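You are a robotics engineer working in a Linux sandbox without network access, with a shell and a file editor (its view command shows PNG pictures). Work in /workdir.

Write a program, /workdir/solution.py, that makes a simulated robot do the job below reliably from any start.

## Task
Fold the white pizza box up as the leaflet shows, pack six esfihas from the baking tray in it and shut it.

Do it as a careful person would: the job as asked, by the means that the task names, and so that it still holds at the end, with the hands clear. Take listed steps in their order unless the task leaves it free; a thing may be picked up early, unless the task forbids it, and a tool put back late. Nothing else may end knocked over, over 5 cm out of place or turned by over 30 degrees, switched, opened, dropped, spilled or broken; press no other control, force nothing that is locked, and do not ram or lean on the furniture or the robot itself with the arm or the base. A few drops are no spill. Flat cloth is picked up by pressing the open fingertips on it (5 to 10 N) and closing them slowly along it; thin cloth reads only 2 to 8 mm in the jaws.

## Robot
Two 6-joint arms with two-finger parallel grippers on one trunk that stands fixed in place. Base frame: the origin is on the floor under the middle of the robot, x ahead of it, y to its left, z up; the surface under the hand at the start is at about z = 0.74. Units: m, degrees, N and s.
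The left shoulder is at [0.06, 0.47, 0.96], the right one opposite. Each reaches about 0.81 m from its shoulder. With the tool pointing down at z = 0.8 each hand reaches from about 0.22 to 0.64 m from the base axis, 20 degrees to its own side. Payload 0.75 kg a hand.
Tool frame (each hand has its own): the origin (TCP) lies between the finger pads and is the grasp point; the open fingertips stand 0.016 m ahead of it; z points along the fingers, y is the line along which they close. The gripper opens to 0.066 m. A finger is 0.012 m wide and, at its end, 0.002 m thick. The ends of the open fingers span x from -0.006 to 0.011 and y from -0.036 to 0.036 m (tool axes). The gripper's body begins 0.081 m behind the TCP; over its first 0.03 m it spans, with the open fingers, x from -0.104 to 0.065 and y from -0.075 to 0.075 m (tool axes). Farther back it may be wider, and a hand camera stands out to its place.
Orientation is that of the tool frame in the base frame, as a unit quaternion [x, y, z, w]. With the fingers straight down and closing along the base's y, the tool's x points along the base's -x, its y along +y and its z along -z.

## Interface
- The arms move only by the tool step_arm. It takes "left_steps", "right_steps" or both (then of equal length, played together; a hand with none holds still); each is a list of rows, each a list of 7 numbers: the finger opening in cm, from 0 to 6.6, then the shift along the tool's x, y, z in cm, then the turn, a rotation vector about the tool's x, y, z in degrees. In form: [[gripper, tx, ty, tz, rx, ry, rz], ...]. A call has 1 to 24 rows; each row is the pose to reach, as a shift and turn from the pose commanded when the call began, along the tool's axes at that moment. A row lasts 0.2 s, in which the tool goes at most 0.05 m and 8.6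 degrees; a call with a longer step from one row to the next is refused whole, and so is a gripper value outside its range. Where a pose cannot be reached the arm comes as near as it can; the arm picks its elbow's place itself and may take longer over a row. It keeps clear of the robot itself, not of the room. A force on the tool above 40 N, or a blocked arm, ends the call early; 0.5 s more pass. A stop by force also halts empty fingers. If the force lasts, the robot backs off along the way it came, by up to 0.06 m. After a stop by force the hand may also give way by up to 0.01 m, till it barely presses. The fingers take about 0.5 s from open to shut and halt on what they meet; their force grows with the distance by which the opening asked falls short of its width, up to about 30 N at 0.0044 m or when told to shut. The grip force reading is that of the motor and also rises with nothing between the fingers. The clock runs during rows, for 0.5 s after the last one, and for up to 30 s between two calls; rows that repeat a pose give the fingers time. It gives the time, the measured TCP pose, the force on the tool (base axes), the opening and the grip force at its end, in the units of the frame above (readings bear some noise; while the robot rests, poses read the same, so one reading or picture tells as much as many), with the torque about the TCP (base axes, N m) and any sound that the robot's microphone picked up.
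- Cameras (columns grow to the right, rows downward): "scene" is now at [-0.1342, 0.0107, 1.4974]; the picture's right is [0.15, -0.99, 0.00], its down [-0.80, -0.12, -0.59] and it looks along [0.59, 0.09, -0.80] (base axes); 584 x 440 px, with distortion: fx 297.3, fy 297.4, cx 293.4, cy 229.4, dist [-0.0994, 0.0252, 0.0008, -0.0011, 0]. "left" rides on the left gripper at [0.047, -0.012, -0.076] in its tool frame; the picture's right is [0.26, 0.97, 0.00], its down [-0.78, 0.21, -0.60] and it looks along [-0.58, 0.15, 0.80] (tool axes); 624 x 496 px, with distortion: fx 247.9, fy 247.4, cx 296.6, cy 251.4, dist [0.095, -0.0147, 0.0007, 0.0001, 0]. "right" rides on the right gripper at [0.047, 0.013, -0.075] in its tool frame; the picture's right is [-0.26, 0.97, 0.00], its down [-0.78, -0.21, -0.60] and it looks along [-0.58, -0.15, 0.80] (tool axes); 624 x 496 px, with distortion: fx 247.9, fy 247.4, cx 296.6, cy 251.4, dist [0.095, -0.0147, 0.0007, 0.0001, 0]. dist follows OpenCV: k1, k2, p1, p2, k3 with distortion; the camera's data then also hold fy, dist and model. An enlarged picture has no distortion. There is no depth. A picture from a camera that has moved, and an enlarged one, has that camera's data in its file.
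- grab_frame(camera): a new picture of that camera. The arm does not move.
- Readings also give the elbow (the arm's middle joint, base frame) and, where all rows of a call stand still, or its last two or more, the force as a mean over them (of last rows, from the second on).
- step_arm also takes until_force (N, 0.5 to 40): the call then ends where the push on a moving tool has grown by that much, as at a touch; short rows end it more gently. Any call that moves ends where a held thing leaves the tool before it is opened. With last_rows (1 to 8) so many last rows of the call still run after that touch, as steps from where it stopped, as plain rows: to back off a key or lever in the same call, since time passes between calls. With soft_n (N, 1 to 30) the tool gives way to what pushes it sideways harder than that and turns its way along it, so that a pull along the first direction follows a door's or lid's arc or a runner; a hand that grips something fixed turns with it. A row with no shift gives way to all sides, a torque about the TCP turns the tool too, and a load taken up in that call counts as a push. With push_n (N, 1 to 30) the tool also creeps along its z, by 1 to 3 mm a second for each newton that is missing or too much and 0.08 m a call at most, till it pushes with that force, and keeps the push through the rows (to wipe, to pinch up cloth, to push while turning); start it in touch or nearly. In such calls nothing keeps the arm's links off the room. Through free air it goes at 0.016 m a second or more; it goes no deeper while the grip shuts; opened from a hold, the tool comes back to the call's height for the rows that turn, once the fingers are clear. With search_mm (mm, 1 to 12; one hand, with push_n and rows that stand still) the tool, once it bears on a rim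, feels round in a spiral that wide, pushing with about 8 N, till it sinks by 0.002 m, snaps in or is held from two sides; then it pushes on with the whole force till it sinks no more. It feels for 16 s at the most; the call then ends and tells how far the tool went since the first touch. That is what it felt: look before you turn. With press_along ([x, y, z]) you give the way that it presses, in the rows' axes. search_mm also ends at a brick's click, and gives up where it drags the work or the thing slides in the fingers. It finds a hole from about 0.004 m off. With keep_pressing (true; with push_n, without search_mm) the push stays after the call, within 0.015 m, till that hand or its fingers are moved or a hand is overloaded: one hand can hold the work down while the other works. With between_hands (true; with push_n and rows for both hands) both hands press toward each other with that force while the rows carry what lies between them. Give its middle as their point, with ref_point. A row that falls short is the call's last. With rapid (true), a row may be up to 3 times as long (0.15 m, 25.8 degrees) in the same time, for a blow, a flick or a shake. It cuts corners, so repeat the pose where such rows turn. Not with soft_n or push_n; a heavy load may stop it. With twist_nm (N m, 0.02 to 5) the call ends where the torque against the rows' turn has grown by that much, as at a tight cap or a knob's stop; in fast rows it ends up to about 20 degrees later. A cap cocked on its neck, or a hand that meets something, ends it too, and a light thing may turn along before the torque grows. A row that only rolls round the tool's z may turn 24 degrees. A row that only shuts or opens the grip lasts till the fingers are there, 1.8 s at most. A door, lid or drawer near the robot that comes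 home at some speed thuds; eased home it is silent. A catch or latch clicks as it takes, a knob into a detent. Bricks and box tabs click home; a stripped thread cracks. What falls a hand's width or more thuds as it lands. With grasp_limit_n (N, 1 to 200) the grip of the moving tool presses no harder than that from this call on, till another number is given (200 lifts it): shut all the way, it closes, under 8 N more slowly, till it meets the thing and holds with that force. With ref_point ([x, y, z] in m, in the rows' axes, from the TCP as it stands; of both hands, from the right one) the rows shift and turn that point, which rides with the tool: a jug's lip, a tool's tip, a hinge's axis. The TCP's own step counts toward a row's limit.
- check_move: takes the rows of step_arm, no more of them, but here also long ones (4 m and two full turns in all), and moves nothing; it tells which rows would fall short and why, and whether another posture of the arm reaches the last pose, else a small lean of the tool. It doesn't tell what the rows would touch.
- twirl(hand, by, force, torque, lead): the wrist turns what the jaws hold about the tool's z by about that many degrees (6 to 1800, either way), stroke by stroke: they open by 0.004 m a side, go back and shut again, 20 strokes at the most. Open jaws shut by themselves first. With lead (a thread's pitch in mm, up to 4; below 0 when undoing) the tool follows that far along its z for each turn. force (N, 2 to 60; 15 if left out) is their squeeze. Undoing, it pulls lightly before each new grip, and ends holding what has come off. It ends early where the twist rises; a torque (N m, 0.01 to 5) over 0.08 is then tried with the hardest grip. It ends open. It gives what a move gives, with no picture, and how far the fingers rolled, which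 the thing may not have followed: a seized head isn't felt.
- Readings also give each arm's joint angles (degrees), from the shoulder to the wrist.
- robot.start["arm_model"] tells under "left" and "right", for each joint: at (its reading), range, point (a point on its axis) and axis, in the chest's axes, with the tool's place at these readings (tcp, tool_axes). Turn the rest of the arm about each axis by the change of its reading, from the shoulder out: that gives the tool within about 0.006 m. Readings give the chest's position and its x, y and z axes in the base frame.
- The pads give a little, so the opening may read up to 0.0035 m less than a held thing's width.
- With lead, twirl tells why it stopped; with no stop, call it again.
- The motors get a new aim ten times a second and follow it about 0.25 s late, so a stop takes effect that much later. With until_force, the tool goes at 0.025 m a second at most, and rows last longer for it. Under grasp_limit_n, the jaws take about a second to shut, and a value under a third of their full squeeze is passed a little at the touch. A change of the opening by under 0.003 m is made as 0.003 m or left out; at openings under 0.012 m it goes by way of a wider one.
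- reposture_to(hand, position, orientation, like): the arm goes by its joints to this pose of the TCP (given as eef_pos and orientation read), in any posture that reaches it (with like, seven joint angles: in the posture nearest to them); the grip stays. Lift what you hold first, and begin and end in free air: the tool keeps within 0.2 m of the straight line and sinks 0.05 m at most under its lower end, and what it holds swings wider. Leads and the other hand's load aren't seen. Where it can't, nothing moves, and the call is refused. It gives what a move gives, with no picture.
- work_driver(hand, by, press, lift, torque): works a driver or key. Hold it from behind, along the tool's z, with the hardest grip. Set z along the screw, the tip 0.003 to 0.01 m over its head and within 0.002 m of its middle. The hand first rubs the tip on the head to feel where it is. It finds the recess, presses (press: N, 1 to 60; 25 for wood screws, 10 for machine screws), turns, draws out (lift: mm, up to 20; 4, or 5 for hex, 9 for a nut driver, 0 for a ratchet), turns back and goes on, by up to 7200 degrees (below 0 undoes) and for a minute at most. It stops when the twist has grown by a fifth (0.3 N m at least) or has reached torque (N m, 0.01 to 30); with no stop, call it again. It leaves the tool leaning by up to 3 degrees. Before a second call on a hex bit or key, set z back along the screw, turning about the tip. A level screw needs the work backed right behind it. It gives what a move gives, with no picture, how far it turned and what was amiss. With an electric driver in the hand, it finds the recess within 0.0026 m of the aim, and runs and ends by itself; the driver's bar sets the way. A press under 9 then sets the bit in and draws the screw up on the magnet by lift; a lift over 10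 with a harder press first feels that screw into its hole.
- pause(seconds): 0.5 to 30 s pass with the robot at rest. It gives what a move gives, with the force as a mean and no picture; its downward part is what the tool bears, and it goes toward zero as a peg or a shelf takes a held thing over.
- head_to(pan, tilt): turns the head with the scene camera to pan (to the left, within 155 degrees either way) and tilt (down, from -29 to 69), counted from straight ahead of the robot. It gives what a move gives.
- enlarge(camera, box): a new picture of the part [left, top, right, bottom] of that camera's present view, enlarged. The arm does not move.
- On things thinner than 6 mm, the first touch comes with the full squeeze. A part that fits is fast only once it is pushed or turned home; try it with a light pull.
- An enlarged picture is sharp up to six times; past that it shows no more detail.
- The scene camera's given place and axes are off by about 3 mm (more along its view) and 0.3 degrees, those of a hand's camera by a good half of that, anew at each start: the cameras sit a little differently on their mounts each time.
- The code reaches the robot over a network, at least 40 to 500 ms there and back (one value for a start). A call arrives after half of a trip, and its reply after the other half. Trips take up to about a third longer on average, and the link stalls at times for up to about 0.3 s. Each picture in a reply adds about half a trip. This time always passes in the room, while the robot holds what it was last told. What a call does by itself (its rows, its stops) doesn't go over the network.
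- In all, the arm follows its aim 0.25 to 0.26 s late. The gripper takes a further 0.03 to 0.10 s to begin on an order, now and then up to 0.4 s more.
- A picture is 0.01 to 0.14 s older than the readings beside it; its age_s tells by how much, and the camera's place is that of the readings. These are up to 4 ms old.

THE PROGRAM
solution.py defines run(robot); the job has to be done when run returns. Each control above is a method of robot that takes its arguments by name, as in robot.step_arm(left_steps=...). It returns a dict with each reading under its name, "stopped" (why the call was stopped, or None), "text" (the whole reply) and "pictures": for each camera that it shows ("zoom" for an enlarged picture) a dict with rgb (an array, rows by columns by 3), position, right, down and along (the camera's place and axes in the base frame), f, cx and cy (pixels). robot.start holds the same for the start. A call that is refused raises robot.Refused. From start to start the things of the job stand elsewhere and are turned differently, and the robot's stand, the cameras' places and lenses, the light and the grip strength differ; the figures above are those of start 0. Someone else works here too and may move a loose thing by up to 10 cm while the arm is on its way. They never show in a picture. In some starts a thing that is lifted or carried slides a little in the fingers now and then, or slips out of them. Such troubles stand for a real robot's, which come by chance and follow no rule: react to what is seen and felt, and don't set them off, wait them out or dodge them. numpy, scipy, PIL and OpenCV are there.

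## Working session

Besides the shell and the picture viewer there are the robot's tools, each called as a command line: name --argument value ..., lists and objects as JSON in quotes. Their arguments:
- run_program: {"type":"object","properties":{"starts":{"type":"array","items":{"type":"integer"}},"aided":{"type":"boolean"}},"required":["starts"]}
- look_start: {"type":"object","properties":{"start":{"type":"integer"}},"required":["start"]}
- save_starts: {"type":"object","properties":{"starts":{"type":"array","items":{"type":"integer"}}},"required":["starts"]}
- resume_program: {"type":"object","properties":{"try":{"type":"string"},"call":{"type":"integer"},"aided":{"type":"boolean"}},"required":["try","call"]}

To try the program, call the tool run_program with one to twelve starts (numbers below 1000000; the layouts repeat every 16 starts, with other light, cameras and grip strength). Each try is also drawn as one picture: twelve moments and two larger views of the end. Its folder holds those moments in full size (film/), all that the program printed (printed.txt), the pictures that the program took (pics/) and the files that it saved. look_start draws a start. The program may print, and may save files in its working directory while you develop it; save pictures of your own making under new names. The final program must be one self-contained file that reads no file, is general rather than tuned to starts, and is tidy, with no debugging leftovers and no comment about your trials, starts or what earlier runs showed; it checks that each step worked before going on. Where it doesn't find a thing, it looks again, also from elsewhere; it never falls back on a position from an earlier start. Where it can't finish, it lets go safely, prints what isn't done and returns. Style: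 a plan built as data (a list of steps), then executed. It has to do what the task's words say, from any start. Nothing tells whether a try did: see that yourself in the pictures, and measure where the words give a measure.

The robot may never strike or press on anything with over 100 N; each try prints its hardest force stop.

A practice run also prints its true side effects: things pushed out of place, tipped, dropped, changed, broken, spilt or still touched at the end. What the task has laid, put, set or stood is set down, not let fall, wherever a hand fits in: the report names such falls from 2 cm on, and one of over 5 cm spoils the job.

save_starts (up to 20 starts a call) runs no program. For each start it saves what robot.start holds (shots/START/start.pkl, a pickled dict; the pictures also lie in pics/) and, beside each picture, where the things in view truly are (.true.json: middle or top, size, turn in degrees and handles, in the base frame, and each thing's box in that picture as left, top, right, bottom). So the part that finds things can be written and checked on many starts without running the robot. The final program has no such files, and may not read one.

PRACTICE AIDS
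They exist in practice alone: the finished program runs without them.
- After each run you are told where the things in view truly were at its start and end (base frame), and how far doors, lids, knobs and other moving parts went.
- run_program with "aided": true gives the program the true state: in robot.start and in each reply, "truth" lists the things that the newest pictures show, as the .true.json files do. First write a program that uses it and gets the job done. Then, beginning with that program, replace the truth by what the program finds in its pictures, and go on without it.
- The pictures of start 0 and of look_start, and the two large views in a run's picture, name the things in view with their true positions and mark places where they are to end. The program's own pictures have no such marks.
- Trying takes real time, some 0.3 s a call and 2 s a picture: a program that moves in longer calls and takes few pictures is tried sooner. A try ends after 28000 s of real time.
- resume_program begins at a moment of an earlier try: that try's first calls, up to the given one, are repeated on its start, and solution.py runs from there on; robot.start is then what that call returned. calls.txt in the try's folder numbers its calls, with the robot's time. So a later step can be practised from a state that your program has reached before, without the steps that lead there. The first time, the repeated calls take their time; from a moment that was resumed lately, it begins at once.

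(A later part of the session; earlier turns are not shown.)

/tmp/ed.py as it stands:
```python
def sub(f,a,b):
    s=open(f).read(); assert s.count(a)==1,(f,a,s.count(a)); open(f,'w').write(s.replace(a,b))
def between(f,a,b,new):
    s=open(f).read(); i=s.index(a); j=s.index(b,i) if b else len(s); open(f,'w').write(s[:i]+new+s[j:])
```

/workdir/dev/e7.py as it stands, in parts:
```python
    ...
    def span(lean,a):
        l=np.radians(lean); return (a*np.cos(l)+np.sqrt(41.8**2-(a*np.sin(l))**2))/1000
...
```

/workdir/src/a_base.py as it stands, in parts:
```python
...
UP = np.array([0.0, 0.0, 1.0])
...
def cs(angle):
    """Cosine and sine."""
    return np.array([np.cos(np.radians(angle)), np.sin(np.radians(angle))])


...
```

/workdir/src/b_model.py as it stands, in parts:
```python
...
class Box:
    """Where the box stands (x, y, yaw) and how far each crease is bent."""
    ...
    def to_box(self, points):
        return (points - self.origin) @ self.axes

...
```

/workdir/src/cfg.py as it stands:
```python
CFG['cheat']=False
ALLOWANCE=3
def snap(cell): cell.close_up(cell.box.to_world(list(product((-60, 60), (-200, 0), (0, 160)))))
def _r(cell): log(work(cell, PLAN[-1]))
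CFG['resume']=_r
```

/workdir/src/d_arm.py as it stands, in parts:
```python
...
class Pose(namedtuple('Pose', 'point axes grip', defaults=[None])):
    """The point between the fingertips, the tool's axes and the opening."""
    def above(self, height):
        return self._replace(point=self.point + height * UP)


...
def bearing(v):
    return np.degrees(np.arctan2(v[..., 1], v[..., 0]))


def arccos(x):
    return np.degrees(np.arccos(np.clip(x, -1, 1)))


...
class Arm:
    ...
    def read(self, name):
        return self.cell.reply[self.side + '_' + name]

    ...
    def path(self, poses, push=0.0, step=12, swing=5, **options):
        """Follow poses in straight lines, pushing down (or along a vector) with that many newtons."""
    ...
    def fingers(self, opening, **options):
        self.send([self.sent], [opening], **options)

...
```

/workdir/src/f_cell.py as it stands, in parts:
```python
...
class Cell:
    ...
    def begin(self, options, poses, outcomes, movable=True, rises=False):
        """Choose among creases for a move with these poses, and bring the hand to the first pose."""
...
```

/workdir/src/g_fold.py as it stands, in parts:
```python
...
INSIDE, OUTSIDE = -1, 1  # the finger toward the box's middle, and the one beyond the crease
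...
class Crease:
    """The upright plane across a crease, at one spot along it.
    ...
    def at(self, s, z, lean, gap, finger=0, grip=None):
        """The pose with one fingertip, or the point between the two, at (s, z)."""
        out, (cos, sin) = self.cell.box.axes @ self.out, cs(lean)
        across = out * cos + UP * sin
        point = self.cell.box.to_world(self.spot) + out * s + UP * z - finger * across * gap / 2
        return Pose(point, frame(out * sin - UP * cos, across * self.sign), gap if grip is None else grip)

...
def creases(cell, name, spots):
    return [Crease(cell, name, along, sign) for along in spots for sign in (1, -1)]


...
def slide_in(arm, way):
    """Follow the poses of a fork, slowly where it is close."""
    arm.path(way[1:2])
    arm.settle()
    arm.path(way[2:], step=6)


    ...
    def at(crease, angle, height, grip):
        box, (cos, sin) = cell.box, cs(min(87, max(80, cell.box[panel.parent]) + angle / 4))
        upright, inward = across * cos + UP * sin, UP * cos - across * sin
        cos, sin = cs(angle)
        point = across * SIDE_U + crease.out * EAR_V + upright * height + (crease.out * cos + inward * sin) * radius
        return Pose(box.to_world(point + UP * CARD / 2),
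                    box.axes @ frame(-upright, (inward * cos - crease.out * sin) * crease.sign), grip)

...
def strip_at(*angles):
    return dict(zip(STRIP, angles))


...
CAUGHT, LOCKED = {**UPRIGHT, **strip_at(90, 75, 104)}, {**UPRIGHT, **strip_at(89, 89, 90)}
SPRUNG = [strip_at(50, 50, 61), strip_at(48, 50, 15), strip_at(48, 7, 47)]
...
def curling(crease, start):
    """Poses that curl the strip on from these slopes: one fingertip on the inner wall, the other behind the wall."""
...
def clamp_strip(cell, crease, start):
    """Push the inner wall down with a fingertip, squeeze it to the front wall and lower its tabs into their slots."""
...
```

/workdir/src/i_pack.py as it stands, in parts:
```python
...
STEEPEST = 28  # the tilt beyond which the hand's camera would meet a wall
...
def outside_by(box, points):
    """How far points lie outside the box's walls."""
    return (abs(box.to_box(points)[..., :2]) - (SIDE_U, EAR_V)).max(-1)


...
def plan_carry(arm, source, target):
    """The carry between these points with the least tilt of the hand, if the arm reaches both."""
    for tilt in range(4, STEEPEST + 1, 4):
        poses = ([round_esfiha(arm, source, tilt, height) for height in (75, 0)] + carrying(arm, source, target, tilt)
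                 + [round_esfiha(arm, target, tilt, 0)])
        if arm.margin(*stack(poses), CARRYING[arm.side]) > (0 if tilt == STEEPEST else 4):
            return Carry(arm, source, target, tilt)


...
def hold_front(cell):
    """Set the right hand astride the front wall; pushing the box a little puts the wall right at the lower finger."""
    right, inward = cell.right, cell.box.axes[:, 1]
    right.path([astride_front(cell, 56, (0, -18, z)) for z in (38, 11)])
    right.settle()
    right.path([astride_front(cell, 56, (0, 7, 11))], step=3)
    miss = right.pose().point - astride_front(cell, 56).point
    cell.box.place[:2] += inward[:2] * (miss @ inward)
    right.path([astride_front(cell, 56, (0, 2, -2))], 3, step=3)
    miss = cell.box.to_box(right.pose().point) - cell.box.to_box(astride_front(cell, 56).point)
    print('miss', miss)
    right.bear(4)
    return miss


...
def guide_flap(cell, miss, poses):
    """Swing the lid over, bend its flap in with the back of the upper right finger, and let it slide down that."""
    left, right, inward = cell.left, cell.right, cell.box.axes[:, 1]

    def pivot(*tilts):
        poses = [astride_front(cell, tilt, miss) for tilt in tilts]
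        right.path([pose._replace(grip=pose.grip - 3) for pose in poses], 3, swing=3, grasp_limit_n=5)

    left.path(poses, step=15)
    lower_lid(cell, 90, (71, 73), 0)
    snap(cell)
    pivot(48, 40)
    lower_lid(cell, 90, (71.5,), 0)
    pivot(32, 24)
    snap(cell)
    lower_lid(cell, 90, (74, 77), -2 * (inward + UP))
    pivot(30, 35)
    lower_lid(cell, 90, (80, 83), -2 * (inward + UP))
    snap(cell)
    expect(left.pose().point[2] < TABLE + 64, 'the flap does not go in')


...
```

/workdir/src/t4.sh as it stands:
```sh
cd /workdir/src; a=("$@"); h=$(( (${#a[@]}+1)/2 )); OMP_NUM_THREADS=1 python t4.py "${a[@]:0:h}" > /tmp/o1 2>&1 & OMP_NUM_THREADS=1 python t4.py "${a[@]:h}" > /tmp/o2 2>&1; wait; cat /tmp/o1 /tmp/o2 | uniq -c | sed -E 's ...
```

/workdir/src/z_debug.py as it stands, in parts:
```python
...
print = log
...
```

```bash
cd /workdir/src; cat g_fold.py
```

```text
# ---------------------------------------------------------------- folding

INSIDE, OUTSIDE = -1, 1  # the finger toward the box's middle, and the one beyond the crease
RAISED = 14  # the least angle at which a finger gets a hold on a flap
SPOTS = 0, 35, -35, 70, -70  # along a side
LENGTH = {'side': SIDE, 'front ear': 54.7, 'back ear': 49.8, 'wing': WING, 'flap': 34.5}


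def length_of(name):
    return next(length for part, length in LENGTH.items() if name.endswith(part))


def ears_of(name):
    return [ear for ear in NAMES if PANELS[ear].parent == name]


def sprung_back(angle):
    """Where a crease comes to rest after being bent that far."""
    return 0.6 * (angle - 13.5)


class Crease:
    """The upright plane across a crease, at one spot along it.

    In it s runs outward from the crease and z up from the table. The hand leans
    inward by a positive angle; sign tells which of its fingers is the outside one.
    """

    def __init__(self, cell, name, along, sign):
        self.cell, self.name, self.sign = cell, name, sign
        self.out = np.array([*PANELS[name].out, 0.0])
        self.spot = np.where(self.out, [*PANELS[name].hinge, 0], [along, along, 0])

    def at(self, s, z, lean, gap, finger=0, grip=None):
        """The pose with one fingertip, or the point between the two, at (s, z)."""
        out, (cos, sin) = self.cell.box.axes @ self.out, cs(lean)
        across = out * cos + UP * sin
        point = self.cell.box.to_world(self.spot) + out * s + UP * z - finger * across * gap / 2
        return Pose(point, frame(out * sin - UP * cos, across * self.sign), gap if grip is None else grip)

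    def astride(self, angle, radius, grip=0):
        """The pose with the fingers along a flap that stands at this angle."""
        return self.at(*radius * cs(angle) + (0, CARD / 2), angle - 90, grip)

    def arc(self, start, end, radius):
        return [self.astride(angle, radius) for angle in steps(start, end, 7)]

    def tip(self, finger):
        """Where a fingertip is now."""
        arm, box = self.cell.left, self.cell.box
        point, axes, _ = arm.pose()
        point = box.to_box(point + finger * self.sign * axes[:, 1] * arm.width / 2) - self.spot
        return point @ self.out, point[2]

    def touch(self, pose, push):
        """Come down on the table or the card, and count heights from what is felt."""
        self.spot[2] += self.cell.left.touch(pose, push)

    def edge(self, name=None):
        """Where the underside of a flap's free edge is."""
        name, box = name or self.name, self.cell.box
        panel, index = PANELS[name], NAMES.index(name)
        reach = INNER if name == 'inner wall' else length_of(name)
        point = np.where(self.out, [*panel.hinge, 0], [*self.spot[:2], 0]) + self.out * reach
        R, t = box.frames()[:2]
        point = box.to_box(R[index] @ point + t[index]) - self.spot
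        return np.array([point @ self.out, point[2]])

    def fork(self, edge, lean, depth):
        """Poses that bring the outside finger under a raised edge and the other over it, and how deep."""
        cos, sin = cs(-lean)
        depth = min(depth, (edge[1] - 2) / cos)
        s, z = edge - depth * np.array([sin, cos])
        gap = np.clip((edge[1] - z + 11) / sin, 28, 62)
        way = (edge[0] + 16, edge[1] + 40), (edge[0] + 14, z + 6), (edge[0] + 4, z), (s, z)
        return [self.at(*point, lean, gap, OUTSIDE) for point in way], depth


def creases(cell, name, spots):
    return [Crease(cell, name, along, sign) for along in spots for sign in (1, -1)]


def ear_creases(cell, ear):
    return creases(cell, ear, [PANELS[ear].hinge[0]])


def slide_in(arm, way):
    """Follow the poses of a fork, slowly where it is close."""
    arm.path(way[1:2])
    arm.settle()
    arm.path(way[2:], step=6)


def pry_poses(crease, edge, top):
    return ([crease.at(edge + 7, z, -7, OPEN, OUTSIDE) for z in (60, 0)]
            + [crease.at(edge - OPEN, 3, lean, 58, INSIDE) for lean in steps(0, top, 8)])


def pry(cell, options, outcome, edge, press, squeeze, leans, bump=0, short=9, movable=True):
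    """Lift a lying flap: squeeze its edge toward a fingertip pressed on the card behind it, and lean inward."""
    arm = cell.left
    crease = cell.begin(options, lambda c: pry_poses(c, edge, leans[-1]), [outcome], movable)
    arm.path([crease.at(edge + 7, 20, -7, OPEN, OUTSIDE)])
    crease.touch(crease.at(edge + 7, 0, -7, OPEN, OUTSIDE), 1)
    arm.path([crease.at(edge - bump, 0, -7, OPEN, OUTSIDE)], 2, step=4)
    arm.path([crease.at(crease.tip(OUTSIDE)[0], 0, -1.5, OPEN, OUTSIDE)], press)
    anchor = crease.tip(INSIDE)[0]
    arm.fingers(OPEN - short - 3, grasp_limit_n=squeeze)
    for lean in leans:
        press = arm.press_on([crease.at(anchor, 3, lean, arm.width - 1, INSIDE, arm.width - short)], press, swing=4)
        if arm.read('gripper_force') < 1:
            break
    anchor, gap = crease.tip(INSIDE)[0], arm.width
    arm.goal = crease.at(anchor, 3, lean, gap, INSIDE)
    arm.path([arm.goal, crease.at(anchor, 3, lean - 10, min(OPEN, gap + 15), INSIDE)], 5, grasp_limit_n=200)
    arm.path([crease.at(anchor - 2, 12, lean - 15, OPEN, INSIDE), crease.at(anchor - 2, 60, lean / 3, OPEN, INSIDE)])


def lift_ear(cell, ear, **options):
    edge = length_of(ear) * cs(cell.box[ear])[0]
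    pry(cell, ear_creases(cell, ear), {ear: 22}, edge, 16, 4, (18, 34), bump=3, **options)


def lever_side(cell, side):
    """Start a side's crease: raise one of its ears, then pry by that ear's edge."""
    ears = {-138: side.replace('side', 'front ear'), 135: side.replace('side', 'back ear')}
    first = bool(max(cell.box['near side'], cell.box['far side']) < 60)

    def room_at(spot, places):
        # Until one side stands the box is hard to move, so the place must also suit the next moves.
        pairs = zip(creases(cell, side, [spot]), creases(cell, side, [spot / 2]))
        return cell.room_for([pry_poses(crease, 40, 36) + first * ([later.astride(70, 70, 40)] + later.arc(65, 140, 7))
                              for crease, later in pairs], places)

    def effort(spot):
        here, ear = room_at(spot, cell.here())[0], ears[spot]
        lifting = cell.room_for([pry_poses(c, length_of(ear), 34) for c in ear_creases(cell, ear)], cell.here())[0]
        moving = 0 if here > 1 else 2 - min(1, room_at(spot, cell.free_places()).max())
        return moving + (cell.box[ear] <= RAISED) * (1 + 1.5 * (lifting < 1))

    spot = min(ears, key=effort)
    if cell.box[ears[spot]] <= RAISED:
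        return lift_ear(cell, ears[spot])
    cell.require(lambda places: room_at(spot, places))
    pry(cell, creases(cell, side, [spot]), {side: 20}, 40, 20, 12, (12, 24, 36), bump=1, movable=False)


def pry_side(cell, side):
    edge = cs(cell.box[side]) @ (SIDE, CARD / 2)
    pry(cell, creases(cell, side, SPOTS), {side: 40}, edge, 20, 10, (12, 24, 36, 46), short=7)


def release(arm, crease, start, angle, radius):
    """Bring a pinched flap back to where it will stay, open and draw out."""
    arm.path(crease.arc(start, angle, radius), 3, swing=8)
    arm.path([crease.astride(angle, radius, 16)])
    arm.path([crease.astride(angle, 65, 16)])


def bite_side(cell, side):
    """Take a half raised side between the fingers and turn it well past upright."""
    arm, (cos, sin) = cell.left, cs(cell.box[side])
    inner = np.array([8 * cos - 1.5 * sin, 1.5 + 8 * sin + 1.5 * cos])
    edge = np.array([SIDE * cos + 1.5 * sin, 1.5 + SIDE * sin - 1.5 * cos])
    across, back = cs(-20), cs(70)
    gap, depth = (edge - inner) @ across, (edge - inner) @ back
    middle = inner + across * gap / 2

    def entry(crease):
        return [crease.at(*middle + back * rise, -20, gap + slack)
                for rise, slack in ((depth + 30, 18), (depth + 8, 18), (0, 12), (0, 0))]

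    outcome = {side: 72, **{ear: cell.box[ear] / 3 for ear in ears_of(side)}}
    crease = cell.begin(creases(cell, side, SPOTS), lambda c: entry(c) + c.arc(70, 140, 7), [outcome])
    slide_in(arm, entry(crease))
    arm.path([crease.astride(70, SIDE - depth)], 5, step=3)
    arm.path(crease.arc(70, 140, 7), 8, swing=8)
    release(arm, crease, 140, 78, 7)


def draw_over(cell, name, spots, anchor, top):
    """Bend a standing flap almost flat: one fingertip stands on the card inside, the other draws the flap over."""
    arm, start, length = cell.left, cell.box[name], length_of(name)
    foot, reach, leans, gaps = np.array([-anchor, 3.0]), length - 12, [], []
    for angle in np.r_[start, steps(start, top, 6)]:
        along = cs(angle)
        root = 1.5 * along[::-1] * [1, -1] + (0, 1.5) - foot
        if angle <= 135:
            lean = min(45, 0.95 * (angle - start))
            gap = (root + length * along) @ cs(lean)
            reach = min(length - 10, (gap * cs(lean) - root) @ along)
        else:
            lean, gap = min(45, bearing(root + reach * along)), np.linalg.norm(root + reach * along)
            reach -= 0.8
        leans.append(lean)
        gaps.append(min(OPEN, gap))

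    def stroke(crease):
        return [crease.at(*foot, lean, gap, INSIDE, gap - 4) for lean, gap in zip(leans, gaps)]

    outcome = {name: sprung_back(top - 6), **{ear: -3 for ear in ears_of(name)}}
    crease = cell.begin(creases(cell, name, spots), lambda c: [c.at(-anchor, 75, 0, OPEN, INSIDE)] + stroke(c),
                        [outcome])
    arm.path([crease.at(-anchor, 15, 0, OPEN, INSIDE)])
    crease.touch(crease.at(*foot, 0, OPEN, INSIDE), 2)
    arm.path([crease.at(*foot, 0, OPEN, INSIDE)], 18)
    push = arm.press_on(stroke(crease), 18, swing=8)
    s, gaps = crease.tip(INSIDE)[0], np.linspace(arm.width + 4, OPEN, 8)
    arm.path([crease.at(s, 3, lean, gap, INSIDE) for lean, gap in zip((30, 35, 35, 30, 22, 14, 6, 0), gaps)],
             0.6 * push, swing=8)
    arm.path([crease.at(s + 4, 15, 0, OPEN, INSIDE), crease.at(s + 4, 60, 0, OPEN, INSIDE)])


def roll_ear(cell, ear, top, radius, height, rest):
    """Pinch an ear of a standing side from above and roll it inward."""
    arm, panel, start = cell.left, PANELS[ear], cell.box[ear]
    across = np.array([np.sign(panel.hinge[0]), 0, 0])

    def at(crease, angle, height, grip):
        box, (cos, sin) = cell.box, cs(min(87, max(80, cell.box[panel.parent]) + angle / 4))
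        upright, inward = across * cos + UP * sin, UP * cos - across * sin
        cos, sin = cs(angle)
        point = across * SIDE_U + crease.out * EAR_V + upright * height + (crease.out * cos + inward * sin) * radius
        return Pose(box.to_world(point + UP * CARD / 2),
                    box.axes @ frame(-upright, (inward * cos - crease.out * sin) * crease.sign), grip)

    def arc(crease, first, last):
        return [at(crease, angle, height, 0) for angle in steps(first, last, 10)]

    crease = cell.begin(creases(cell, ear, [across[0] * 80]), lambda c: [at(c, start, 70, 32)] + arc(c, start, top),
                        [{ear: sprung_back(top - 6)}])
    arm.path([at(crease, start, height, 32)])
    arm.fingers(0)
    arm.path(arc(crease, start, top), 10, swing=8)
    arm.path(arc(crease, top, rest), 5, swing=8)
    arm.path([at(crease, rest, height, 16)])
    arm.path([at(crease, rest, 68, 16)])


def rock(cell, wall, top):
    """Start a lying wall's crease: pinch a folded ear and rock the box up on that wall."""
    arm = cell.left

    def at(crease, angle, grip=0, height=11):
        cos, sin = cs(angle)
        return crease.at(height * sin - 3.5 * cos, 1.5 + height * cos + 3.5 * sin, -angle, grip)

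    def arc(crease, start, end):
        return [at(crease, angle) for angle in steps(start, end, 8)]

    crease = cell.begin(creases(cell, wall, (-76, 76)), lambda c: [c.at(0, 72, 0, 30)] + arc(c, 0, top),
                        [{wall: sprung_back(top - 10)}], rises=True)
    arm.path([crease.at(0, 17, 0, 30)])
    arm.path([at(crease, 0, 0, 15)])
    arm.path([at(crease, 0)], 8)
    arm.path(arc(crease, 0, top), 8)
    arm.path(arc(crease, top, 0), 3)
    arm.path([at(crease, 0, 20, 14)])
    arm.path([crease.at(0, 75, 0, 20)])


def bend_tab(cell, name, spots, top, rest):
    """Fork a flap of the hovering lid, pinch it and turn it up."""
    arm = cell.left

    def poses(crease):
        way, depth = crease.fork(crease.edge(), -36, 26)
        return way + crease.arc(54, top, length_of(name) - depth)

    crease = cell.begin(creases(cell, name, spots), poses, [{name: sprung_back(top - 5)}])
    way, depth = crease.fork(crease.edge(), -36, 26)
    radius = length_of(name) - depth
    slide_in(arm, way)
    arm.path([crease.astride(54, radius)], 2, step=4)
    arm.path(crease.arc(54, top, radius), 5, swing=8)
    release(arm, crease, top, rest, radius)


# ---------------------------------------------------------------- the double front wall

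STRIP = 'front wall', 'wall top', 'inner wall'


def strip_at(*angles):
    return dict(zip(STRIP, angles))


# A wall top that lies on the ears holds the sides upright.
UPRIGHT = {name: 89 for name in NAMES if name.endswith(('side', 'front ear'))}
CAUGHT, LOCKED = {**UPRIGHT, **strip_at(90, 75, 104)}, {**UPRIGHT, **strip_at(89, 89, 90)}
SPRUNG = [strip_at(50, 50, 61), strip_at(48, 50, 15), strip_at(48, 7, 47)]


def slopes(box):
    """The angles of the strip's three panels to the table."""
    return np.cumsum([box[name] for name in STRIP])


def on_strip(crease, angles, radius, grip=0):
    """The pose with the fingers along the inner wall, that far from its crease, for these slopes of the strip."""
    point = cs(np.array(angles, float)) @ (FRONT, TOP, radius) + (0, CARD / 2)
    return crease.at(*point, angles[2] - 90, grip)


def raise_strip(cell):
    """Fork the strip's raised edge and swing the whole strip up by it."""
    arm = cell.left

    def swing(crease):
        return [on_strip(crease, (t - 28, t - 14, t), 16) for t in np.linspace(50, 105, 9)]

    crease = cell.begin(creases(cell, 'front wall', [0]), lambda c: c.fork(c.edge('inner wall'), -48, 23)[0] + swing(c),
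                        [strip_at(20, 10, 10)])
    slide_in(arm, crease.fork(crease.edge('inner wall'), -48, 23)[0])
    arm.path([on_strip(crease, (20, 31, 42), 16)], step=4)
    arm.path(swing(crease), swing=8)
    arm.path([on_strip(crease, (0.8 * t - 4, 0.9 * t - 2, t), 16) for t in np.linspace(95, 42, 8)], swing=8)
    arm.path([on_strip(crease, (30, 36, 42), 16, 22)])
    arm.path([on_strip(crease, (30, 36, 42), 60, 22)])


def raise_wall(cell):
    """Slide the fingers down the strip to the front wall and turn that past upright."""
    arm, back = cell.left, cs(42)
    deep = FRONT * cs(cell.box['front wall']) + (0, CARD / 2) - back * (FRONT - 28) + 3 * cs(-48)

    def entry(crease):
        return [crease.at(*deep + back * rise, -48, gap) for rise, gap in ((95, 30), (70, 30), (30, 22), (0, 18))]

    crease = cell.begin(creases(cell, 'front wall', [0]), lambda c: entry(c) + c.arc(42, 103, 28), [{'front wall': 49}])
    slide_in(arm, entry(crease))
    arm.path([crease.astride(42, 28)], 3, step=4)
    arm.path(crease.arc(42, 103, 28), 5, swing=8)
    arm.path(crease.arc(103, 62, 28), 2, swing=8)
    arm.path([crease.astride(62, 28, 16)])
    arm.path([crease.astride(60, 72, 18), crease.astride(60, 105, 18)])


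def fold_strip(cell):
    """Fold the strip over the ears and clamp it till the tabs catch; a strip that is curled needs no rolling."""
    start = slopes(cell.box)
    if start[2] < 145:
        return roll_strip(cell, start)
    crease = cell.begin(creases(cell, 'front wall', [0]), lambda c: [curling(c, start)[0].above(45)] + curling(c, start)
                        + [c.at(-24, 4, 8, 30, INSIDE)], [CAUGHT] + SPRUNG)
    cell.left.path([curling(crease, start)[0].above(6)])
    clamp_strip(cell, crease, start)


def rolling(crease, start, radius, end):
    """Poses that roll the pinched strip to this slope; a wall top not yet creased bends once the wall is upright."""
    wall, poses = min(92, 144 - start[2] + start[0]), []
    for share in np.linspace(0, 1, 16):
        raised, slope = min(1, share / (0.9 if radius > 0 else 0.6)), start[2] + share * (end - start[2])
        top = slope - (start[2] - start[1] + 8 * raised) * (radius > 0)
        poses.append(on_strip(crease, (start[0] + raised * (wall - start[0]), top, slope), radius))
    return poses


def pinch_and_roll(cell, start, radius, end, outcomes, later=lambda crease: []):
    arm = cell.left
    crease = cell.begin(creases(cell, 'front wall', [0]),
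                        lambda c: [on_strip(c, start, 65, 24)] + rolling(c, start, radius, end) + later(c), outcomes)
    roll = rolling(crease, start, radius, end)
    arm.path([roll[0]._replace(grip=18), roll[0]])
    expect(arm.width > 0.8, 'the strip is not in the fingers')
    arm.path(roll[1:10], 3, swing=8)
    arm.path(roll[10:], 7, swing=8)
    return crease


def crease_top(cell):
    """Start the wall top's crease: the pinching fingers reach past the inner wall's crease and keep that straight."""
    rest, radius = np.array([50, 80, 80]), -TOP / 2
    crease = pinch_and_roll(cell, slopes(cell.box), radius, 156, [strip_at(50, 28, 0)])
    cell.left.path([on_strip(crease, angles, radius) for angles in np.linspace((90, 146, 146), rest, 8)], 2, swing=8)
    cell.left.path([on_strip(crease, rest, radius, 18)])
    cell.left.path([on_strip(crease, rest, 65, 18)])


def roll_strip(cell, start):
    """Roll the inner wall over by a pinch, and get one finger to each side of the double wall."""
    arm = cell.left
    crease = pinch_and_roll(cell, start, 18, 160, [CAUGHT] + SPRUNG,
                            lambda c: [c.at(-29, 46, -25, 44, INSIDE), c.at(-24, 4, 8, 30, INSIDE)])
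    # The upper finger holds the inner wall down while the other comes out from under it and takes its place.
    s, z = crease.tip(OUTSIDE)
    way = (s, z - 1, 70, 8), (0.7 * s - 7, z - 3, 62, 18), (0.3 * s - 17, 47, 48, 28), (-24, 45, 30, 32)
    arm.path([crease.at(*pose, OUTSIDE) for pose in way], 10, step=4, swing=7)
    arm.path([crease.at(-24, 45, -24, 32, OUTSIDE)], 10, swing=7)
    expect(crease.tip(OUTSIDE)[1] < 54, 'the inner wall does not go down')
    arm.path([crease.at(-24, 45, -24, 2, OUTSIDE)], 10)
    arm.path([crease.at(-26, 46, 25, 2, INSIDE)], 8, swing=7)
    arm.path([crease.at(-26, 46, 25, gap, INSIDE) for gap in range(8, 51, 6)], 8)
    arm.path([crease.at(-26, 46, -22, 50, INSIDE)], 8, swing=7)
    clamp_strip(cell, crease, np.array([86, 174, 188]))


def curling(crease, start):
    """Poses that curl the strip on from these slopes: one fingertip on the inner wall, the other behind the wall."""
    poses = []
    for share in np.linspace(0, 1, 7):
        wall, top, inner = start + np.minimum(1, share / np.array([0.7, 0.7, 1])) * ((90, 182, 220) - start)
        pressing = cs(np.array([wall, top, inner, inner - 90])) @ (FRONT, TOP, 21, 1.5) + (0, CARD / 2)
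        span = cs(np.array([wall, wall - 90])) @ (32, 2.5 + 4 * (share == 0)) + (0, CARD / 2) - pressing
        lean = max(-45, bearing(span))
        poses.append(crease.at(*pressing, lean, span[0] / cs(lean)[0], INSIDE))
    return poses


def clamp_strip(cell, crease, start):
    """Push the inner wall down with a fingertip, squeeze it to the front wall and lower its tabs into their slots."""
    arm, lean = cell.left, 12
    arm.path(curling(crease, start), 7, step=4)
    arm.path([crease.at(-25, 18, lean / 2, 28, INSIDE), crease.at(-23, 9, lean, 27, INSIDE, 24.5)], 7, step=4)
    if crease.tip(INSIDE)[1] > 13:
        arm.path([arm.goal], 14)
    # The leaning fingers lift the inner wall as they close, so that its tabs ride over the base.
    z = max(6, crease.tip(INSIDE)[1])
    arm.goal = crease.at(-23, z, lean, 27, INSIDE)
    arm.path([crease.at(-16, z, lean, 19.5, INSIDE, 15), crease.at(-8.5, z, lean, 12, INSIDE, 0)], step=2)
    arm.fingers(0)
    if arm.width < 15:
        for squeeze in (12, 8, 5, 3):
            arm.path([crease.at(-8.5, z - 4, lean, 12, INSIDE, 0)], 3 + 0.4 * arm.read('gripper_force'),
                     grasp_limit_n=squeeze)
    arm.fingers(30)
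    arm.path([crease.at(-5, z + 4, 0, OPEN)], grasp_limit_n=200)
    arm.path([arm.goal.above(85)])


def press_strip(cell):
    """Press the wall top with both fingertips until the tabs click home."""
    arm = cell.left

    def at(crease, z):
        return Pose(cell.box.to_world((0, -101, z)), frame(-UP, cell.box.axes[:, 0] * crease.sign), 40)

    crease = cell.begin(creases(cell, 'front wall', [0]), lambda c: [at(c, 95), at(c, 44)], [CAUGHT] + SPRUNG)
    arm.path([at(crease, 57)])
    arm.settle()
    for push, z in ((3, 47), (7, 46), (13, 45)):
        arm.path([at(crease, z)], push)
    arm.path([at(crease, 99)])
    if cell.clicks >= 2:
        cell.box, cell.outcomes, cell.locked = cell.box.bent(LOCKED), [], True
```

```bash
cd /workdir; for k in 6 1 5; do echo "=== $k"; awk '/STEP crease_top/{f=1} /STEP rock back/{f=0} f' runs/116_start$k/log.txt | grep -v "swing_to\|settle\|reposture\|head_to" | cut -c1-125 | sed 's/ box .*//' | head -48; done
```

```text
=== 6
STEP crease_top call 603 real 889
 hover fw 0 -106 -1 +1 607 pic 152 t 1023 place 346 419 1 d 2.2 -0.4 0.0  BAD wt 2/5
   608 pinch_and_roll l @ 2 -138 35 e -0 1 -1 F 0 -1 2 g 2.3 21N 
   609 pinch_and_roll l @ 2 -106 47 e -2 1 -0 F 1 -1 7 g 2.6 21N fw=91 nfe=94 wt=17 iw=6 ffe=94
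   610 pinch_and_roll l @ 2 -104 46 e -2 1 0 F -7 3 21 g 2.6 21N nfe=105 wt=55 iw=8 ns=80 ffe=105 fs=80
   611 crease_top l @ 3 -135 38 e -0 -0 -0 F -4 4 2 g 2.3 21N fw=50 nfe=79 wt=27 iw=5 ffe=78
   612 crease_top l @ 3 -137 38 e 0 -0 0 F -4 4 2 g 18.5 0N wt=26
   613 crease_top l @ 3 -147 106 e -0 1 0 F 1 -0 -4 g 18.5 0N 
   614 fingers l @ 3 -148 107 e -1 -0 1 F 0 0 -3 g 65.7 0N 
 LOOK 620 pic 155 t 1048 place 343 420 1 d 0.1 -1.0 0.2 fw=49 wt=29 iw=1 
STEP fold_strip call 620 real 922
 hover fw 0 -106 -1 +1 624 pic 157 t 1056 place 345 420 1 d 2.3 -0.9 0.2  
   625 pinch_and_roll l @ 2 -140 59 e -1 2 -0 F -1 2 3 g 2.0 21N 
   626 pinch_and_roll l @ 1 -106 63 e -2 -0 -1 F 1 -1 6 g 2.0 21N fw=72 nfe=85 wt=44 iw=10 ns=78 ffe=85 fs=78
   627 pinch_and_roll l @ 2 -86 53 e -1 0 -1 F -5 -0 17 g 2.3 21N fw=86 nfe=99 wt=61 iw=13 ns=80 ffe=99 fs=80
   628 roll_strip l @ 1 -72 35 e -1 1 -2 F -4 2 3 g 32.7 2N fw=85 nfe=91 wt=94 ns=90 ffe=90 fs=90
   629 roll_strip l @ 3 -74 50 e -0 -1 -1 F -4 3 12 g 31.0 0N nfe=89 iw=16
   630 roll_strip l @ 3 -80 42 e 0 2 -3 F -3 5 6 g 1.3 0N fw=89 iw=13
   631 roll_strip l @ 2 -79 43 e -3 4 -4 F 2 -0 5 g 2.3 0N fw=86
   632 roll_strip l @ 3 -96 53 e -2 5 -4 F -0 2 -3 g 50.2 0N iw=11
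   633 roll_strip l @ 3 -97 32 e -3 2 -5 F -4 4 3 g 50.5 0N 
   634 clamp_strip l @ 4 -96 32 e -3 1 -1 F 0 -1 1 g 29.7 6N fw=88 wt=98 iw=31
   635 clamp_strip l @ 4 -96 32 e -3 1 -1 F 3 -4 2 g 29.7 6N 
   636 clamp_strip l @ 5 -98 13 e -2 -2 1 F -0 -2 14 g 28.7 8N iw=60
   637 clamp_strip l @ 4 -99 13 e 1 3 2 F -7 6 10 g 27.1 17N fw=91 nfe=91 wt=89 iw=69
   638 fingers l @ 5 -101 13 e 2 1 2 F -5 5 16 g 21.8 18N wt=76 iw=89
   639 fingers l @ 4 -99 12 e 1 -1 1 F -3 2 4 g 30.7 2N fw=88 nfe=89 wt=72 iw=84 ns=88 fs=88
   640 clamp_strip l @ 3 -110 14 e -0 -0 0 F -4 3 1 g 66.0 0N fw=51 nfe=80 wt=57 iw=51 ns=82 ffe=81 fs=82
   641 clamp_strip l @ 4 -110 98 e 1 -0 -0 F 1 0 -4 g 66.0 0N 
 LOOK 647 pic 160 t 1100 place 342 428 1 d 0.4 -0.3 0.1 fw=50 wt=50 iw=60 ns=82 nfe=78 fs=83 ffe=78 BAD iw 60/51 wt 50/57
STEP fold_strip call 647 real 979
 hover fw 0 -106 -1 +1 651 pic 162 t 1109 place 344 427 1 d 2.5 -1.1 0.1  BAD iw 60/51 wt 50/57
   652 fold_strip l @ 2 -132 47 e 0 -1 1 F -3 3 4 g 26.4 0N fw=39 nfe=77 ffe=76
   653 clamp_strip l @ 0 -127 46 e -1 -11 13 F -6 -5 34 g 28.4 0N nfe=95 wt=73 iw=53 ns=89 ffe=94 fs=89
   654 clamp_strip l @ -0 -134 44 e -1 -16 33 F -1 -1 3 g 29.0 0N fw=30 nfe=87 wt=75 ns=91 ffe=86 fs=91
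again: stopped in row 4 (left hand): the force on the tool passed its limit at 44 N (the readings are from after the stop); t
   655 fingers l @ 1 -139 45 e 1 -0 1 F 1 -2 4 g 40.6 0N iw=54
   656 let_go l @ -1 -132 98 e -0 2 -2 F -1 0 -4 g 41.3 0N fw=40 nfe=77 wt=57 iw=51 ns=82 ffe=77 fs=82
   657 fingers l @ -0 -132 98 e 0 2 -1 F -0 -2 -4 g 66.0 0N 
 LOOK 663 pic 165 t 1130 place 342 453 1 d -0.2 -0.1 -0.2 fw=40 wt=51 iw=58 ns=82 nfe=76 fs=83 ffe=76 BAD iw 58/51 wt 51/57
STEP fold_strip call 663 real 1008
 hover fw 0 -106 -1 +1 667 pic 167 t 1140 place 344 452 1 d 2.1 -1.1 -0.1  BAD iw 58/51 wt 51/57
   668 fold_strip l @ 2 -130 49 e 0 -0 1 F -4 4 4 g 18.8 0N fw=39
   669 clamp_strip l @ 0 -122 47 e -1 -5 15 F -5 1 2 g 26.7 0N fw=46 nfe=100 wt=67 iw=56 ns=88 ffe=99 fs=88
again: stopped in row 19 (left hand): the force on the tool passed its limit at 52 N (the readings are from after the stop); 
   670 fingers l @ -0 -125 48 e 0 -1 0 F -3 0 5 g 39.6 0N fw=50 nfe=102 ffe=101
   671 let_go l @ -0 -124 101 e 1 -0 -1 F -0 -0 -4 g 39.6 0N nfe=80 wt=57 iw=51 ns=82 ffe=80 fs=82
   672 fingers l @ -0 -124 102 e 1 0 -1 F -1 -0 -4 g 65.7 0N 
=== 1
STEP crease_top call 540 real 771
 hover fw 0 -106 -1 +1 544 pic 139 t 882 place 359 418 1 d 1.3 0.6 -0.7  
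   545 pinch_and_roll l @ -2 -137 35 e -1 2 -0 F 0 -1 1 g 2.1 33N 
   546 pinch_and_roll l @ -1 -105 46 e -2 2 -2 F 1 0 4 g 2.3 33N ffe=98 fw=92 wt=16 nfe=98
   547 pinch_and_roll l @ 0 -102 45 e -0 3 -1 F -7 3 18 g 2.3 33N fs=78 ffe=110 fw=94 wt=56 ns=78 nfe=110
   548 crease_top l @ 0 -134 37 e -1 -1 -1 F -4 3 2 g 2.1 32N ffe=77 fw=50 wt=28 nfe=77
   549 crease_top l @ 2 -134 38 e 1 -0 -0 F 2 -2 -4 g 18.1 0N wt=26
   550 crease_top l @ -0 -146 105 e -1 0 -0 F 0 0 -3 g 18.1 0N 
   551 fingers l @ -0 -146 106 e -1 0 0 F -0 -0 -3 g 65.7 0N 
 LOOK 557 pic 142 t 905 place 355 419 1 d -1.8 1.3 -0.4 fw=50 wt=27 iw=1 
STEP fold_strip call 557 real 805
 hover fw 0 -106 -1 +1 561 pic 144 t 912 place 358 419 2 d 1.1 1.3 -0.4  
   562 pinch_and_roll l @ 1 -139 58 e -0 1 -1 F -0 -1 3 g 1.7 32N 
   563 pinch_and_roll l @ 1 -106 63 e -1 1 -1 F 1 -1 6 g 1.7 33N ffe=84 fw=72 wt=46 iw=8 nfe=85
   564 pinch_and_roll l @ 2 -87 53 e -0 1 -1 F -4 1 17 g 1.9 33N fs=79 ffe=100 fw=85 wt=64 iw=11 ns=80 nfe=99
   565 roll_strip l @ 1 -73 35 e -1 2 -2 F -3 2 7 g 32.9 2N fs=90 ffe=90 fw=84 wt=94 ns=90 nfe=89
   566 roll_strip l @ 2 -74 51 e 0 -1 -1 F -5 3 13 g 31.4 0N iw=13
   567 roll_strip l @ 2 -79 42 e 0 3 -4 F -4 6 9 g 1.7 0N fw=88 wt=97 iw=12
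   568 roll_strip l @ 1 -78 43 e -3 4 -4 F 0 1 6 g 2.3 0N fw=86 wt=95 iw=10
   569 roll_strip l @ 2 -92 53 e -1 4 -4 F -1 3 -2 g 50.3 0N 
   570 roll_strip l @ 2 -93 32 e -3 0 -5 F -5 3 5 g 50.7 1N 
   571 clamp_strip l @ 2 -96 36 e -2 -1 3 F -1 0 2 g 31.9 0N wt=97 iw=13
   572 clamp_strip l @ 2 -96 33 e -2 -2 0 F 3 -3 5 g 28.1 4N fw=88 iw=31
   573 clamp_strip l @ 3 -97 12 e -1 -3 0 F -2 -2 17 g 28.9 9N iw=61
   574 clamp_strip l @ 4 -105 13 e 2 -0 2 F -7 4 10 g 11.8 33N fw=91 wt=70 iw=110
   575 fingers l @ 3 -105 13 e 2 -0 2 F -6 4 9 g 11.8 33N 
   576 clamp_strip l @ 4 -105 6 e 2 -0 -0 F 0 1 20 g 12.9 12N wt=80 iw=100
   577 clamp_strip l @ 4 -106 6 e 0 0 -1 F 6 -0 2 g 12.5 7N 
   578 clamp_strip l @ 3 -105 6 e -0 -0 -0 F -1 1 1 g 12.5 7N 
   579 clamp_strip l @ 3 -106 6 e 0 -0 -0 F -4 0 -1 g 12.7 4N 
   580 fingers l @ 3 -111 8 e 2 -1 1 F -0 -1 0 g 29.5 0N iw=99
   581 clamp_strip l @ 2 -117 14 e 1 -1 1 F -4 4 2 g 65.9 0N 
   582 clamp_strip l @ 1 -116 97 e -1 -1 -1 F -0 0 -4 g 65.9 0N 
 LOOK 588 pic 147 t 959 place 355 433 2 d -0.4 0.2 0.2 fw=88 wt=75 iw=104 ns=89 nfe=89 fs=92 ffe=89 BAD iw 104/99 wt 75/80
STEP press_strip call 588 real 873
 hover fw 0 -106 +1 +1 592 pic 149 t 968 place 357 432 2 d 0.9 -0.6 0.2  BAD iw 104/99 wt 75/80
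   593 press_strip l @ -0 -102 58 e -1 -0 1 F 1 -0 3 g 39.5 0N 
   596 press_strip l @ -0 -101 48 e -1 1 1 F -1 0 11 g 39.1 0N 
   597 press_strip l @ 0 -100 48 e -1 1 2 F -7 3 16 g 38.8 0N iw=98
   598 press_strip l @ -0 -100 47 e -1 1 2 F -1 2 28 g 39.1 0N fw=89 wt=92 iw=88
   599 press_strip l @ 0 -100 99 e -1 0 0 F -0 1 -4 g 39.5 0N 
   600 fingers l @ 0 -101 100 e -1 -0 1 F -0 0 -3 g 65.5 0N 
 LOOK 604 pic 151 t 980 place 357 432 2 d 1.5 0.7 0.3  
=== 5
STEP crease_top call 653 real 948
 hover fw 0 -106 -1 +1 657 pic 167 t 1052 place 411 464 -4 d 2.2 2.2 -0.0  BAD iw -1/3
   658 pinch_and_roll l @ 2 -136 35 e -0 1 -1 F -1 -0 2 g 2.0 33N 
   659 pinch_and_roll l @ 2 -104 46 e -1 2 -2 F 0 1 3 g 2.2 33N nfe=97 wt=17 iw=4 fw=92 ffe=98
   660 pinch_and_roll l @ 3 -101 45 e 0 3 -1 F -9 2 17 g 2.2 33N nfe=111 wt=56 fw=94 ns=77 ffe=111 fs=77
   661 crease_top l @ 4 -134 37 e -1 -1 -1 F -4 3 3 g 2.0 33N nfe=77 wt=29 iw=3 fw=50 ffe=77
   662 crease_top l @ 4 -134 37 e -1 -0 -1 F -4 0 1 g 18.0 0N wt=26
   663 crease_top l @ 4 -145 106 e -2 1 0 F -1 1 -4 g 18.0 0N 
   664 fingers l @ 3 -148 107 e -2 -1 2 F 1 -2 -3 g 66.0 0N 
 LOOK 670 pic 170 t 1076 place 407 465 -4 d 1.4 0.7 0.2 fw=49 wt=30 iw=-1 BAD wt 30/26 iw -1/3
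STEP fold_strip call 670 real 981
 hover fw 0 -106 -1 +1 674 pic 172 t 1084 place 410 466 -4 d 3.5 1.5 0.3  BAD wt 30/26 iw -1/3
   675 pinch_and_roll l @ 1 -139 58 e -1 1 0 F 0 -0 3 g 1.8 33N 
   676 pinch_and_roll l @ 2 -105 63 e 1 0 -1 F -6 -2 4 g 1.8 33N nfe=84 wt=45 iw=9 fw=73 ffe=85
   677 pinch_and_roll l @ 5 -84 54 e 2 2 0 F -5 -1 16 g 2.0 33N nfe=102 wt=62 iw=11 fw=88 ns=80 ffe=101 fs=80
   678 roll_strip l @ 4 -72 37 e 1 1 0 F 4 2 6 g 32.5 1N nfe=90 wt=90 fw=85 ns=89 ffe=89 fs=89
   679 roll_strip l @ 4 -73 50 e 1 -1 -1 F -4 2 12 g 31.5 0N wt=95 iw=13
   680 roll_strip l @ 4 -77 41 e -2 3 -4 F -5 5 7 g 2.0 0N wt=96 iw=11 fw=89
   681 roll_strip l @ 4 -76 41 e -3 4 -5 F -4 0 5 g 2.5 0N fw=87
   682 roll_strip l @ 5 -91 52 e -1 3 -4 F 2 2 -2 g 49.8 0N wt=94 iw=9 fw=85
   683 roll_strip l @ 4 -91 31 e -4 -0 -5 F -6 4 3 g 50.0 1N 
   684 clamp_strip l @ 5 -96 33 e -2 -4 0 F 4 -4 5 g 28.5 5N wt=98 iw=30 fw=88 ns=90 fs=90
   685 clamp_strip l @ 4 -97 13 e -2 -4 1 F -1 -3 15 g 28.5 8N iw=60
   686 clamp_strip l @ 4 -105 14 e 2 0 3 F -7 2 7 g 11.5 33N wt=70 iw=110 fw=91
   687 fingers l @ 4 -105 14 e 2 0 3 F -5 1 5 g 11.5 33N 
   688 clamp_strip l @ 4 -105 7 e 2 0 0 F 4 0 18 g 13.2 14N wt=80 iw=100
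   689 clamp_strip l @ 4 -106 6 e 2 -0 -1 F 8 -1 6 g 12.5 7N 
   690 clamp_strip l @ 4 -105 6 e -1 1 -1 F 5 -2 -0 g 12.7 6N 
   691 clamp_strip l @ 5 -105 6 e -1 1 -1 F 1 0 -0 g 13.0 4N 
   692 fingers l @ 5 -111 8 e -0 -0 0 F 1 -0 -1 g 29.7 0N iw=99
   693 clamp_strip l @ 4 -118 15 e 0 -1 1 F -1 0 -4 g 65.8 0N 
   694 clamp_strip l @ 1 -116 100 e -3 1 1 F -0 -0 -4 g 65.8 0N 
 LOOK 700 pic 175 t 1128 place 407 483 -4 d 0.1 1.8 0.1 fw=87 wt=87 iw=105 ns=90 nfe=86 fs=91 ffe=86 BAD wt 87/80 iw 105/99
STEP press_strip call 700 real 1043
 hover fw 0 -106 +1 +1 704 pic 177 t 1137 place 408 482 -4 d 0.9 1.1 0.1  BAD wt 87/80 iw 105/99
   705 press_strip l @ 2 -100 57 e 0 -0 -0 F 1 -0 3 g 40.3 0N 
   706 press_strip l @ 0 -100 48 e -1 0 1 F -1 -0 14 g 39.5 0N 
   707 press_strip l @ 0 -100 47 e -1 0 1 F -5 3 19 g 39.8 0N wt=88 iw=91 fw=89
   708 press_strip l @ 0 -99 47 e -1 0 2 F 1 1 25 g 39.8 0N wt=91 iw=88
   709 press_strip l @ 0 -100 98 e -1 -0 -1 F 0 1 -4 g 40.3 0N 
   710 fingers l @ 1 -101 100 e 0 -1 1 F 1 0 -2 g 66.0 0N 
 LOOK 714 pic 179 t 1148 place 408 482 -4 d 1.1 0.8 0.1  
```

```bash
cd /workdir/src; python - <<'E'
exec(open('/tmp/ed.py').read())
f='g_fold.py'
between(f,"    arm.goal = crease.at(-23, z, lean, 27, INSIDE)","    if arm.width < 15:","""    arm.goal = crease.at(-23, z + 1, lean, 27, INSIDE)
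    arm.path([crease.at(-16, z + 2, lean, 19.5, INSIDE, 15), crease.at(-8.5, z + 2, lean, 12, INSIDE, 0)], step=2)
    arm.fingers(0)
    for lift in (4, 7, 10):
        if arm.width > 15:
            arm.path([crease.at(-8.5, z + lift, lean + lift, 12, INSIDE, 0)], step=1.5, swing=2)
""")
between(f,"    crease = cell.begin(creases(cell, 'front wall', [0]), lambda c: [curling(c, start)[0].above(45)]","    clamp_strip(cell, crease, start)","""
    def entry(crease):
        point, axes, gap = curling(crease, start)[0]
        return [Pose(point - back * axes[:, 2] + rise * UP, axes, gap + 14) for back, rise in ((45, 20), (25, 2), (0, 0))]

    crease = cell.begin(creases(cell, 'front wall', [0]),
                        lambda c: entry(c) + curling(c, start) + [c.at(-24, 4, 8, 30, INSIDE)], [CAUGHT] + SPRUNG)
    slide_in(cell.left, entry(crease))
""")
sub(f,"""        lean = max(-45, bearing(span))
        poses.append(crease.at(*pressing, lean, span[0] / cs(lean)[0], INSIDE))""","""        lean = max(-58, bearing(span))
        poses.append(crease.at(*pressing, lean, span @ cs(lean), INSIDE))""")
sub(f,"SPRUNG = [strip_at(50, 50, 61),","SPRUNG = [strip_at(50, 56, 54),")
f='i_pack.py'
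sub(f,"""    for tilt in range(4, STEEPEST + 1, 4):
        poses =""","""    by_the_ears = any(outside_by(arm.cell.box, p) < 0 and arm.cell.box.to_box(p)[1] > 40 for p in (source, target))
    steepest = 20 if by_the_ears and arm.side == 'left' else STEEPEST
    for tilt in range(4, steepest + 1, 4):
        poses =""")
sub(f,"(0 if tilt == STEEPEST else 4)","(0 if tilt == steepest else 4)")
s=open(f).read()
s=s.replace("    snap(cell)\n","").replace("    print('miss', miss)\n","")
open(f,'w').write(s)
E
cat > /tmp/cur.py <<'E'
exec(open('/workdir/src/t2.py').read())
cell=type('C',(),{})(); cell.box=Box((400,300,0))
c=Crease(cell,'front wall',0,1)
for st in ([86,174,188],[50,107,158]):
    for p in curling(c,np.array(st)):
        print(np.round(cell.box.to_box(p.point)), round(arccos(-p.axes[2,2])), round(p.grip))
    print()
E
cat t2.py; echo "CFG['cheat']=False" > cfg.py; ./mk.sh; python /tmp/cur.py; PACK=1 bash t4.sh $(seq 0 15)
```

```text
exec(open('/workdir/src/t0.py').read())
src=open('/workdir/src/mock.py').read().replace("G={}; exec(compile(open('/workdir/solution.py').read(),'/workdir/solution.py','exec'),G)","G=globals()").split("if __name__")[0]; exec(src)
[  0. -98.  38.] 17 36
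[  0. -96.  37.] 15 31
[  0. -95.  36.] 11 30
[  0. -95.  35.] 7 30
[  0. -95.  34.] 3 29
[  0. -95.  33.] 0 28
[  0. -96.  33.] 4 27

[   0. -123.   36.] 56 34
[   0. -114.   39.] 47 31
[   0. -108.   39.] 35 31
[   0. -101.   38.] 23 31
[  0. -95.  36.] 11 30
[  0. -95.  34.] 3 29
[  0. -96.  33.] 4 27

  1 0 ->(420,40,-15) ->(360,20,-15) views 103 R28 R20 R8 R4 R4 R4 | S+18 ->(362,28,-15) | 114
  1 1 ->(360,240,-10) views 23 L4 L8 L4 L28 L24 R4T L4 | S+11 ->(361,247,-10) | 119
  1 2 ->(350,80,-15) views 74 R24 L4* R24 L4* R24 R20 R4 R4 | S+17 ->(352,87,-15) | 127
  1 3 ->(340,40,-5) views 96 R28 R20 R12 R4 R4 R4 | S+20 ->(341,48,-5) | 105
  1 4 ->(370,120,-10) views 67 L8 L20 L28 R28 R20 R12 | S+18 ->(371,128,-10) | 105
  1 5 ->(380,60,-15) views 87 R24 L4* R24 L4* R24 R20 R4 R4 | S+14 ->(382,68,-15) | 127
  1 again: the flap does not go in
  1 6 ->(350,40,-5) views 108 R28 R20 R16 R4 R4 R4 | S+21 ->(351,48,-5) | 105
  1 7 ->(330,200,0) views 35 L4 L12 L28 L28 R28 L4* R28 | S+16 ->(330,208,0) | 116
  1 8 ->(370,140,-5) views 58 L20 L28 L4* R28 L4* R28 L4* R28 R16 | S+22 ->(371,148,-5) | 138
  1 9 ->(380,140,-5) ->(340,40,-5) views 96 R28 R20 R12 R24 R4 R4 | S+20 ->(341,48,-5) | 114
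  1 again: the flap does not go in
  1 10 ->(370,80,-5) views 86 R28 L4* R28 L4* R28 R20 R12 R4 | S+24 ->(371,88,-5) | 127
  1 11 ->(340,160,-5) views 46 L8 L4 L28 L24 R28 R20 | S+20 ->(341,168,-5) | 105
  1 12 ->(350,80,-5) views 87 R28 L4* R28 R28 R16 R8 R4 | S+21 ->(351,88,-5) | 116
  1 13 ->(390,120,-10) ->(360,80,-10) views 81 L20 R28 L4* R28 R20 R8 R4 | S+21 ->(361,88,-10) | 125
  1 14 ->(360,140,-10) views 56 L20 L12 L28 R24 L4* R24 R16 | S+18 ->(361,148,-10) | 116
  1 15 ->(410,20,-15) ->(360,40,-10) views 108 R28 R24 R16 R8 R4 R4 | S+22 ->(361,48,-10) | 114
```

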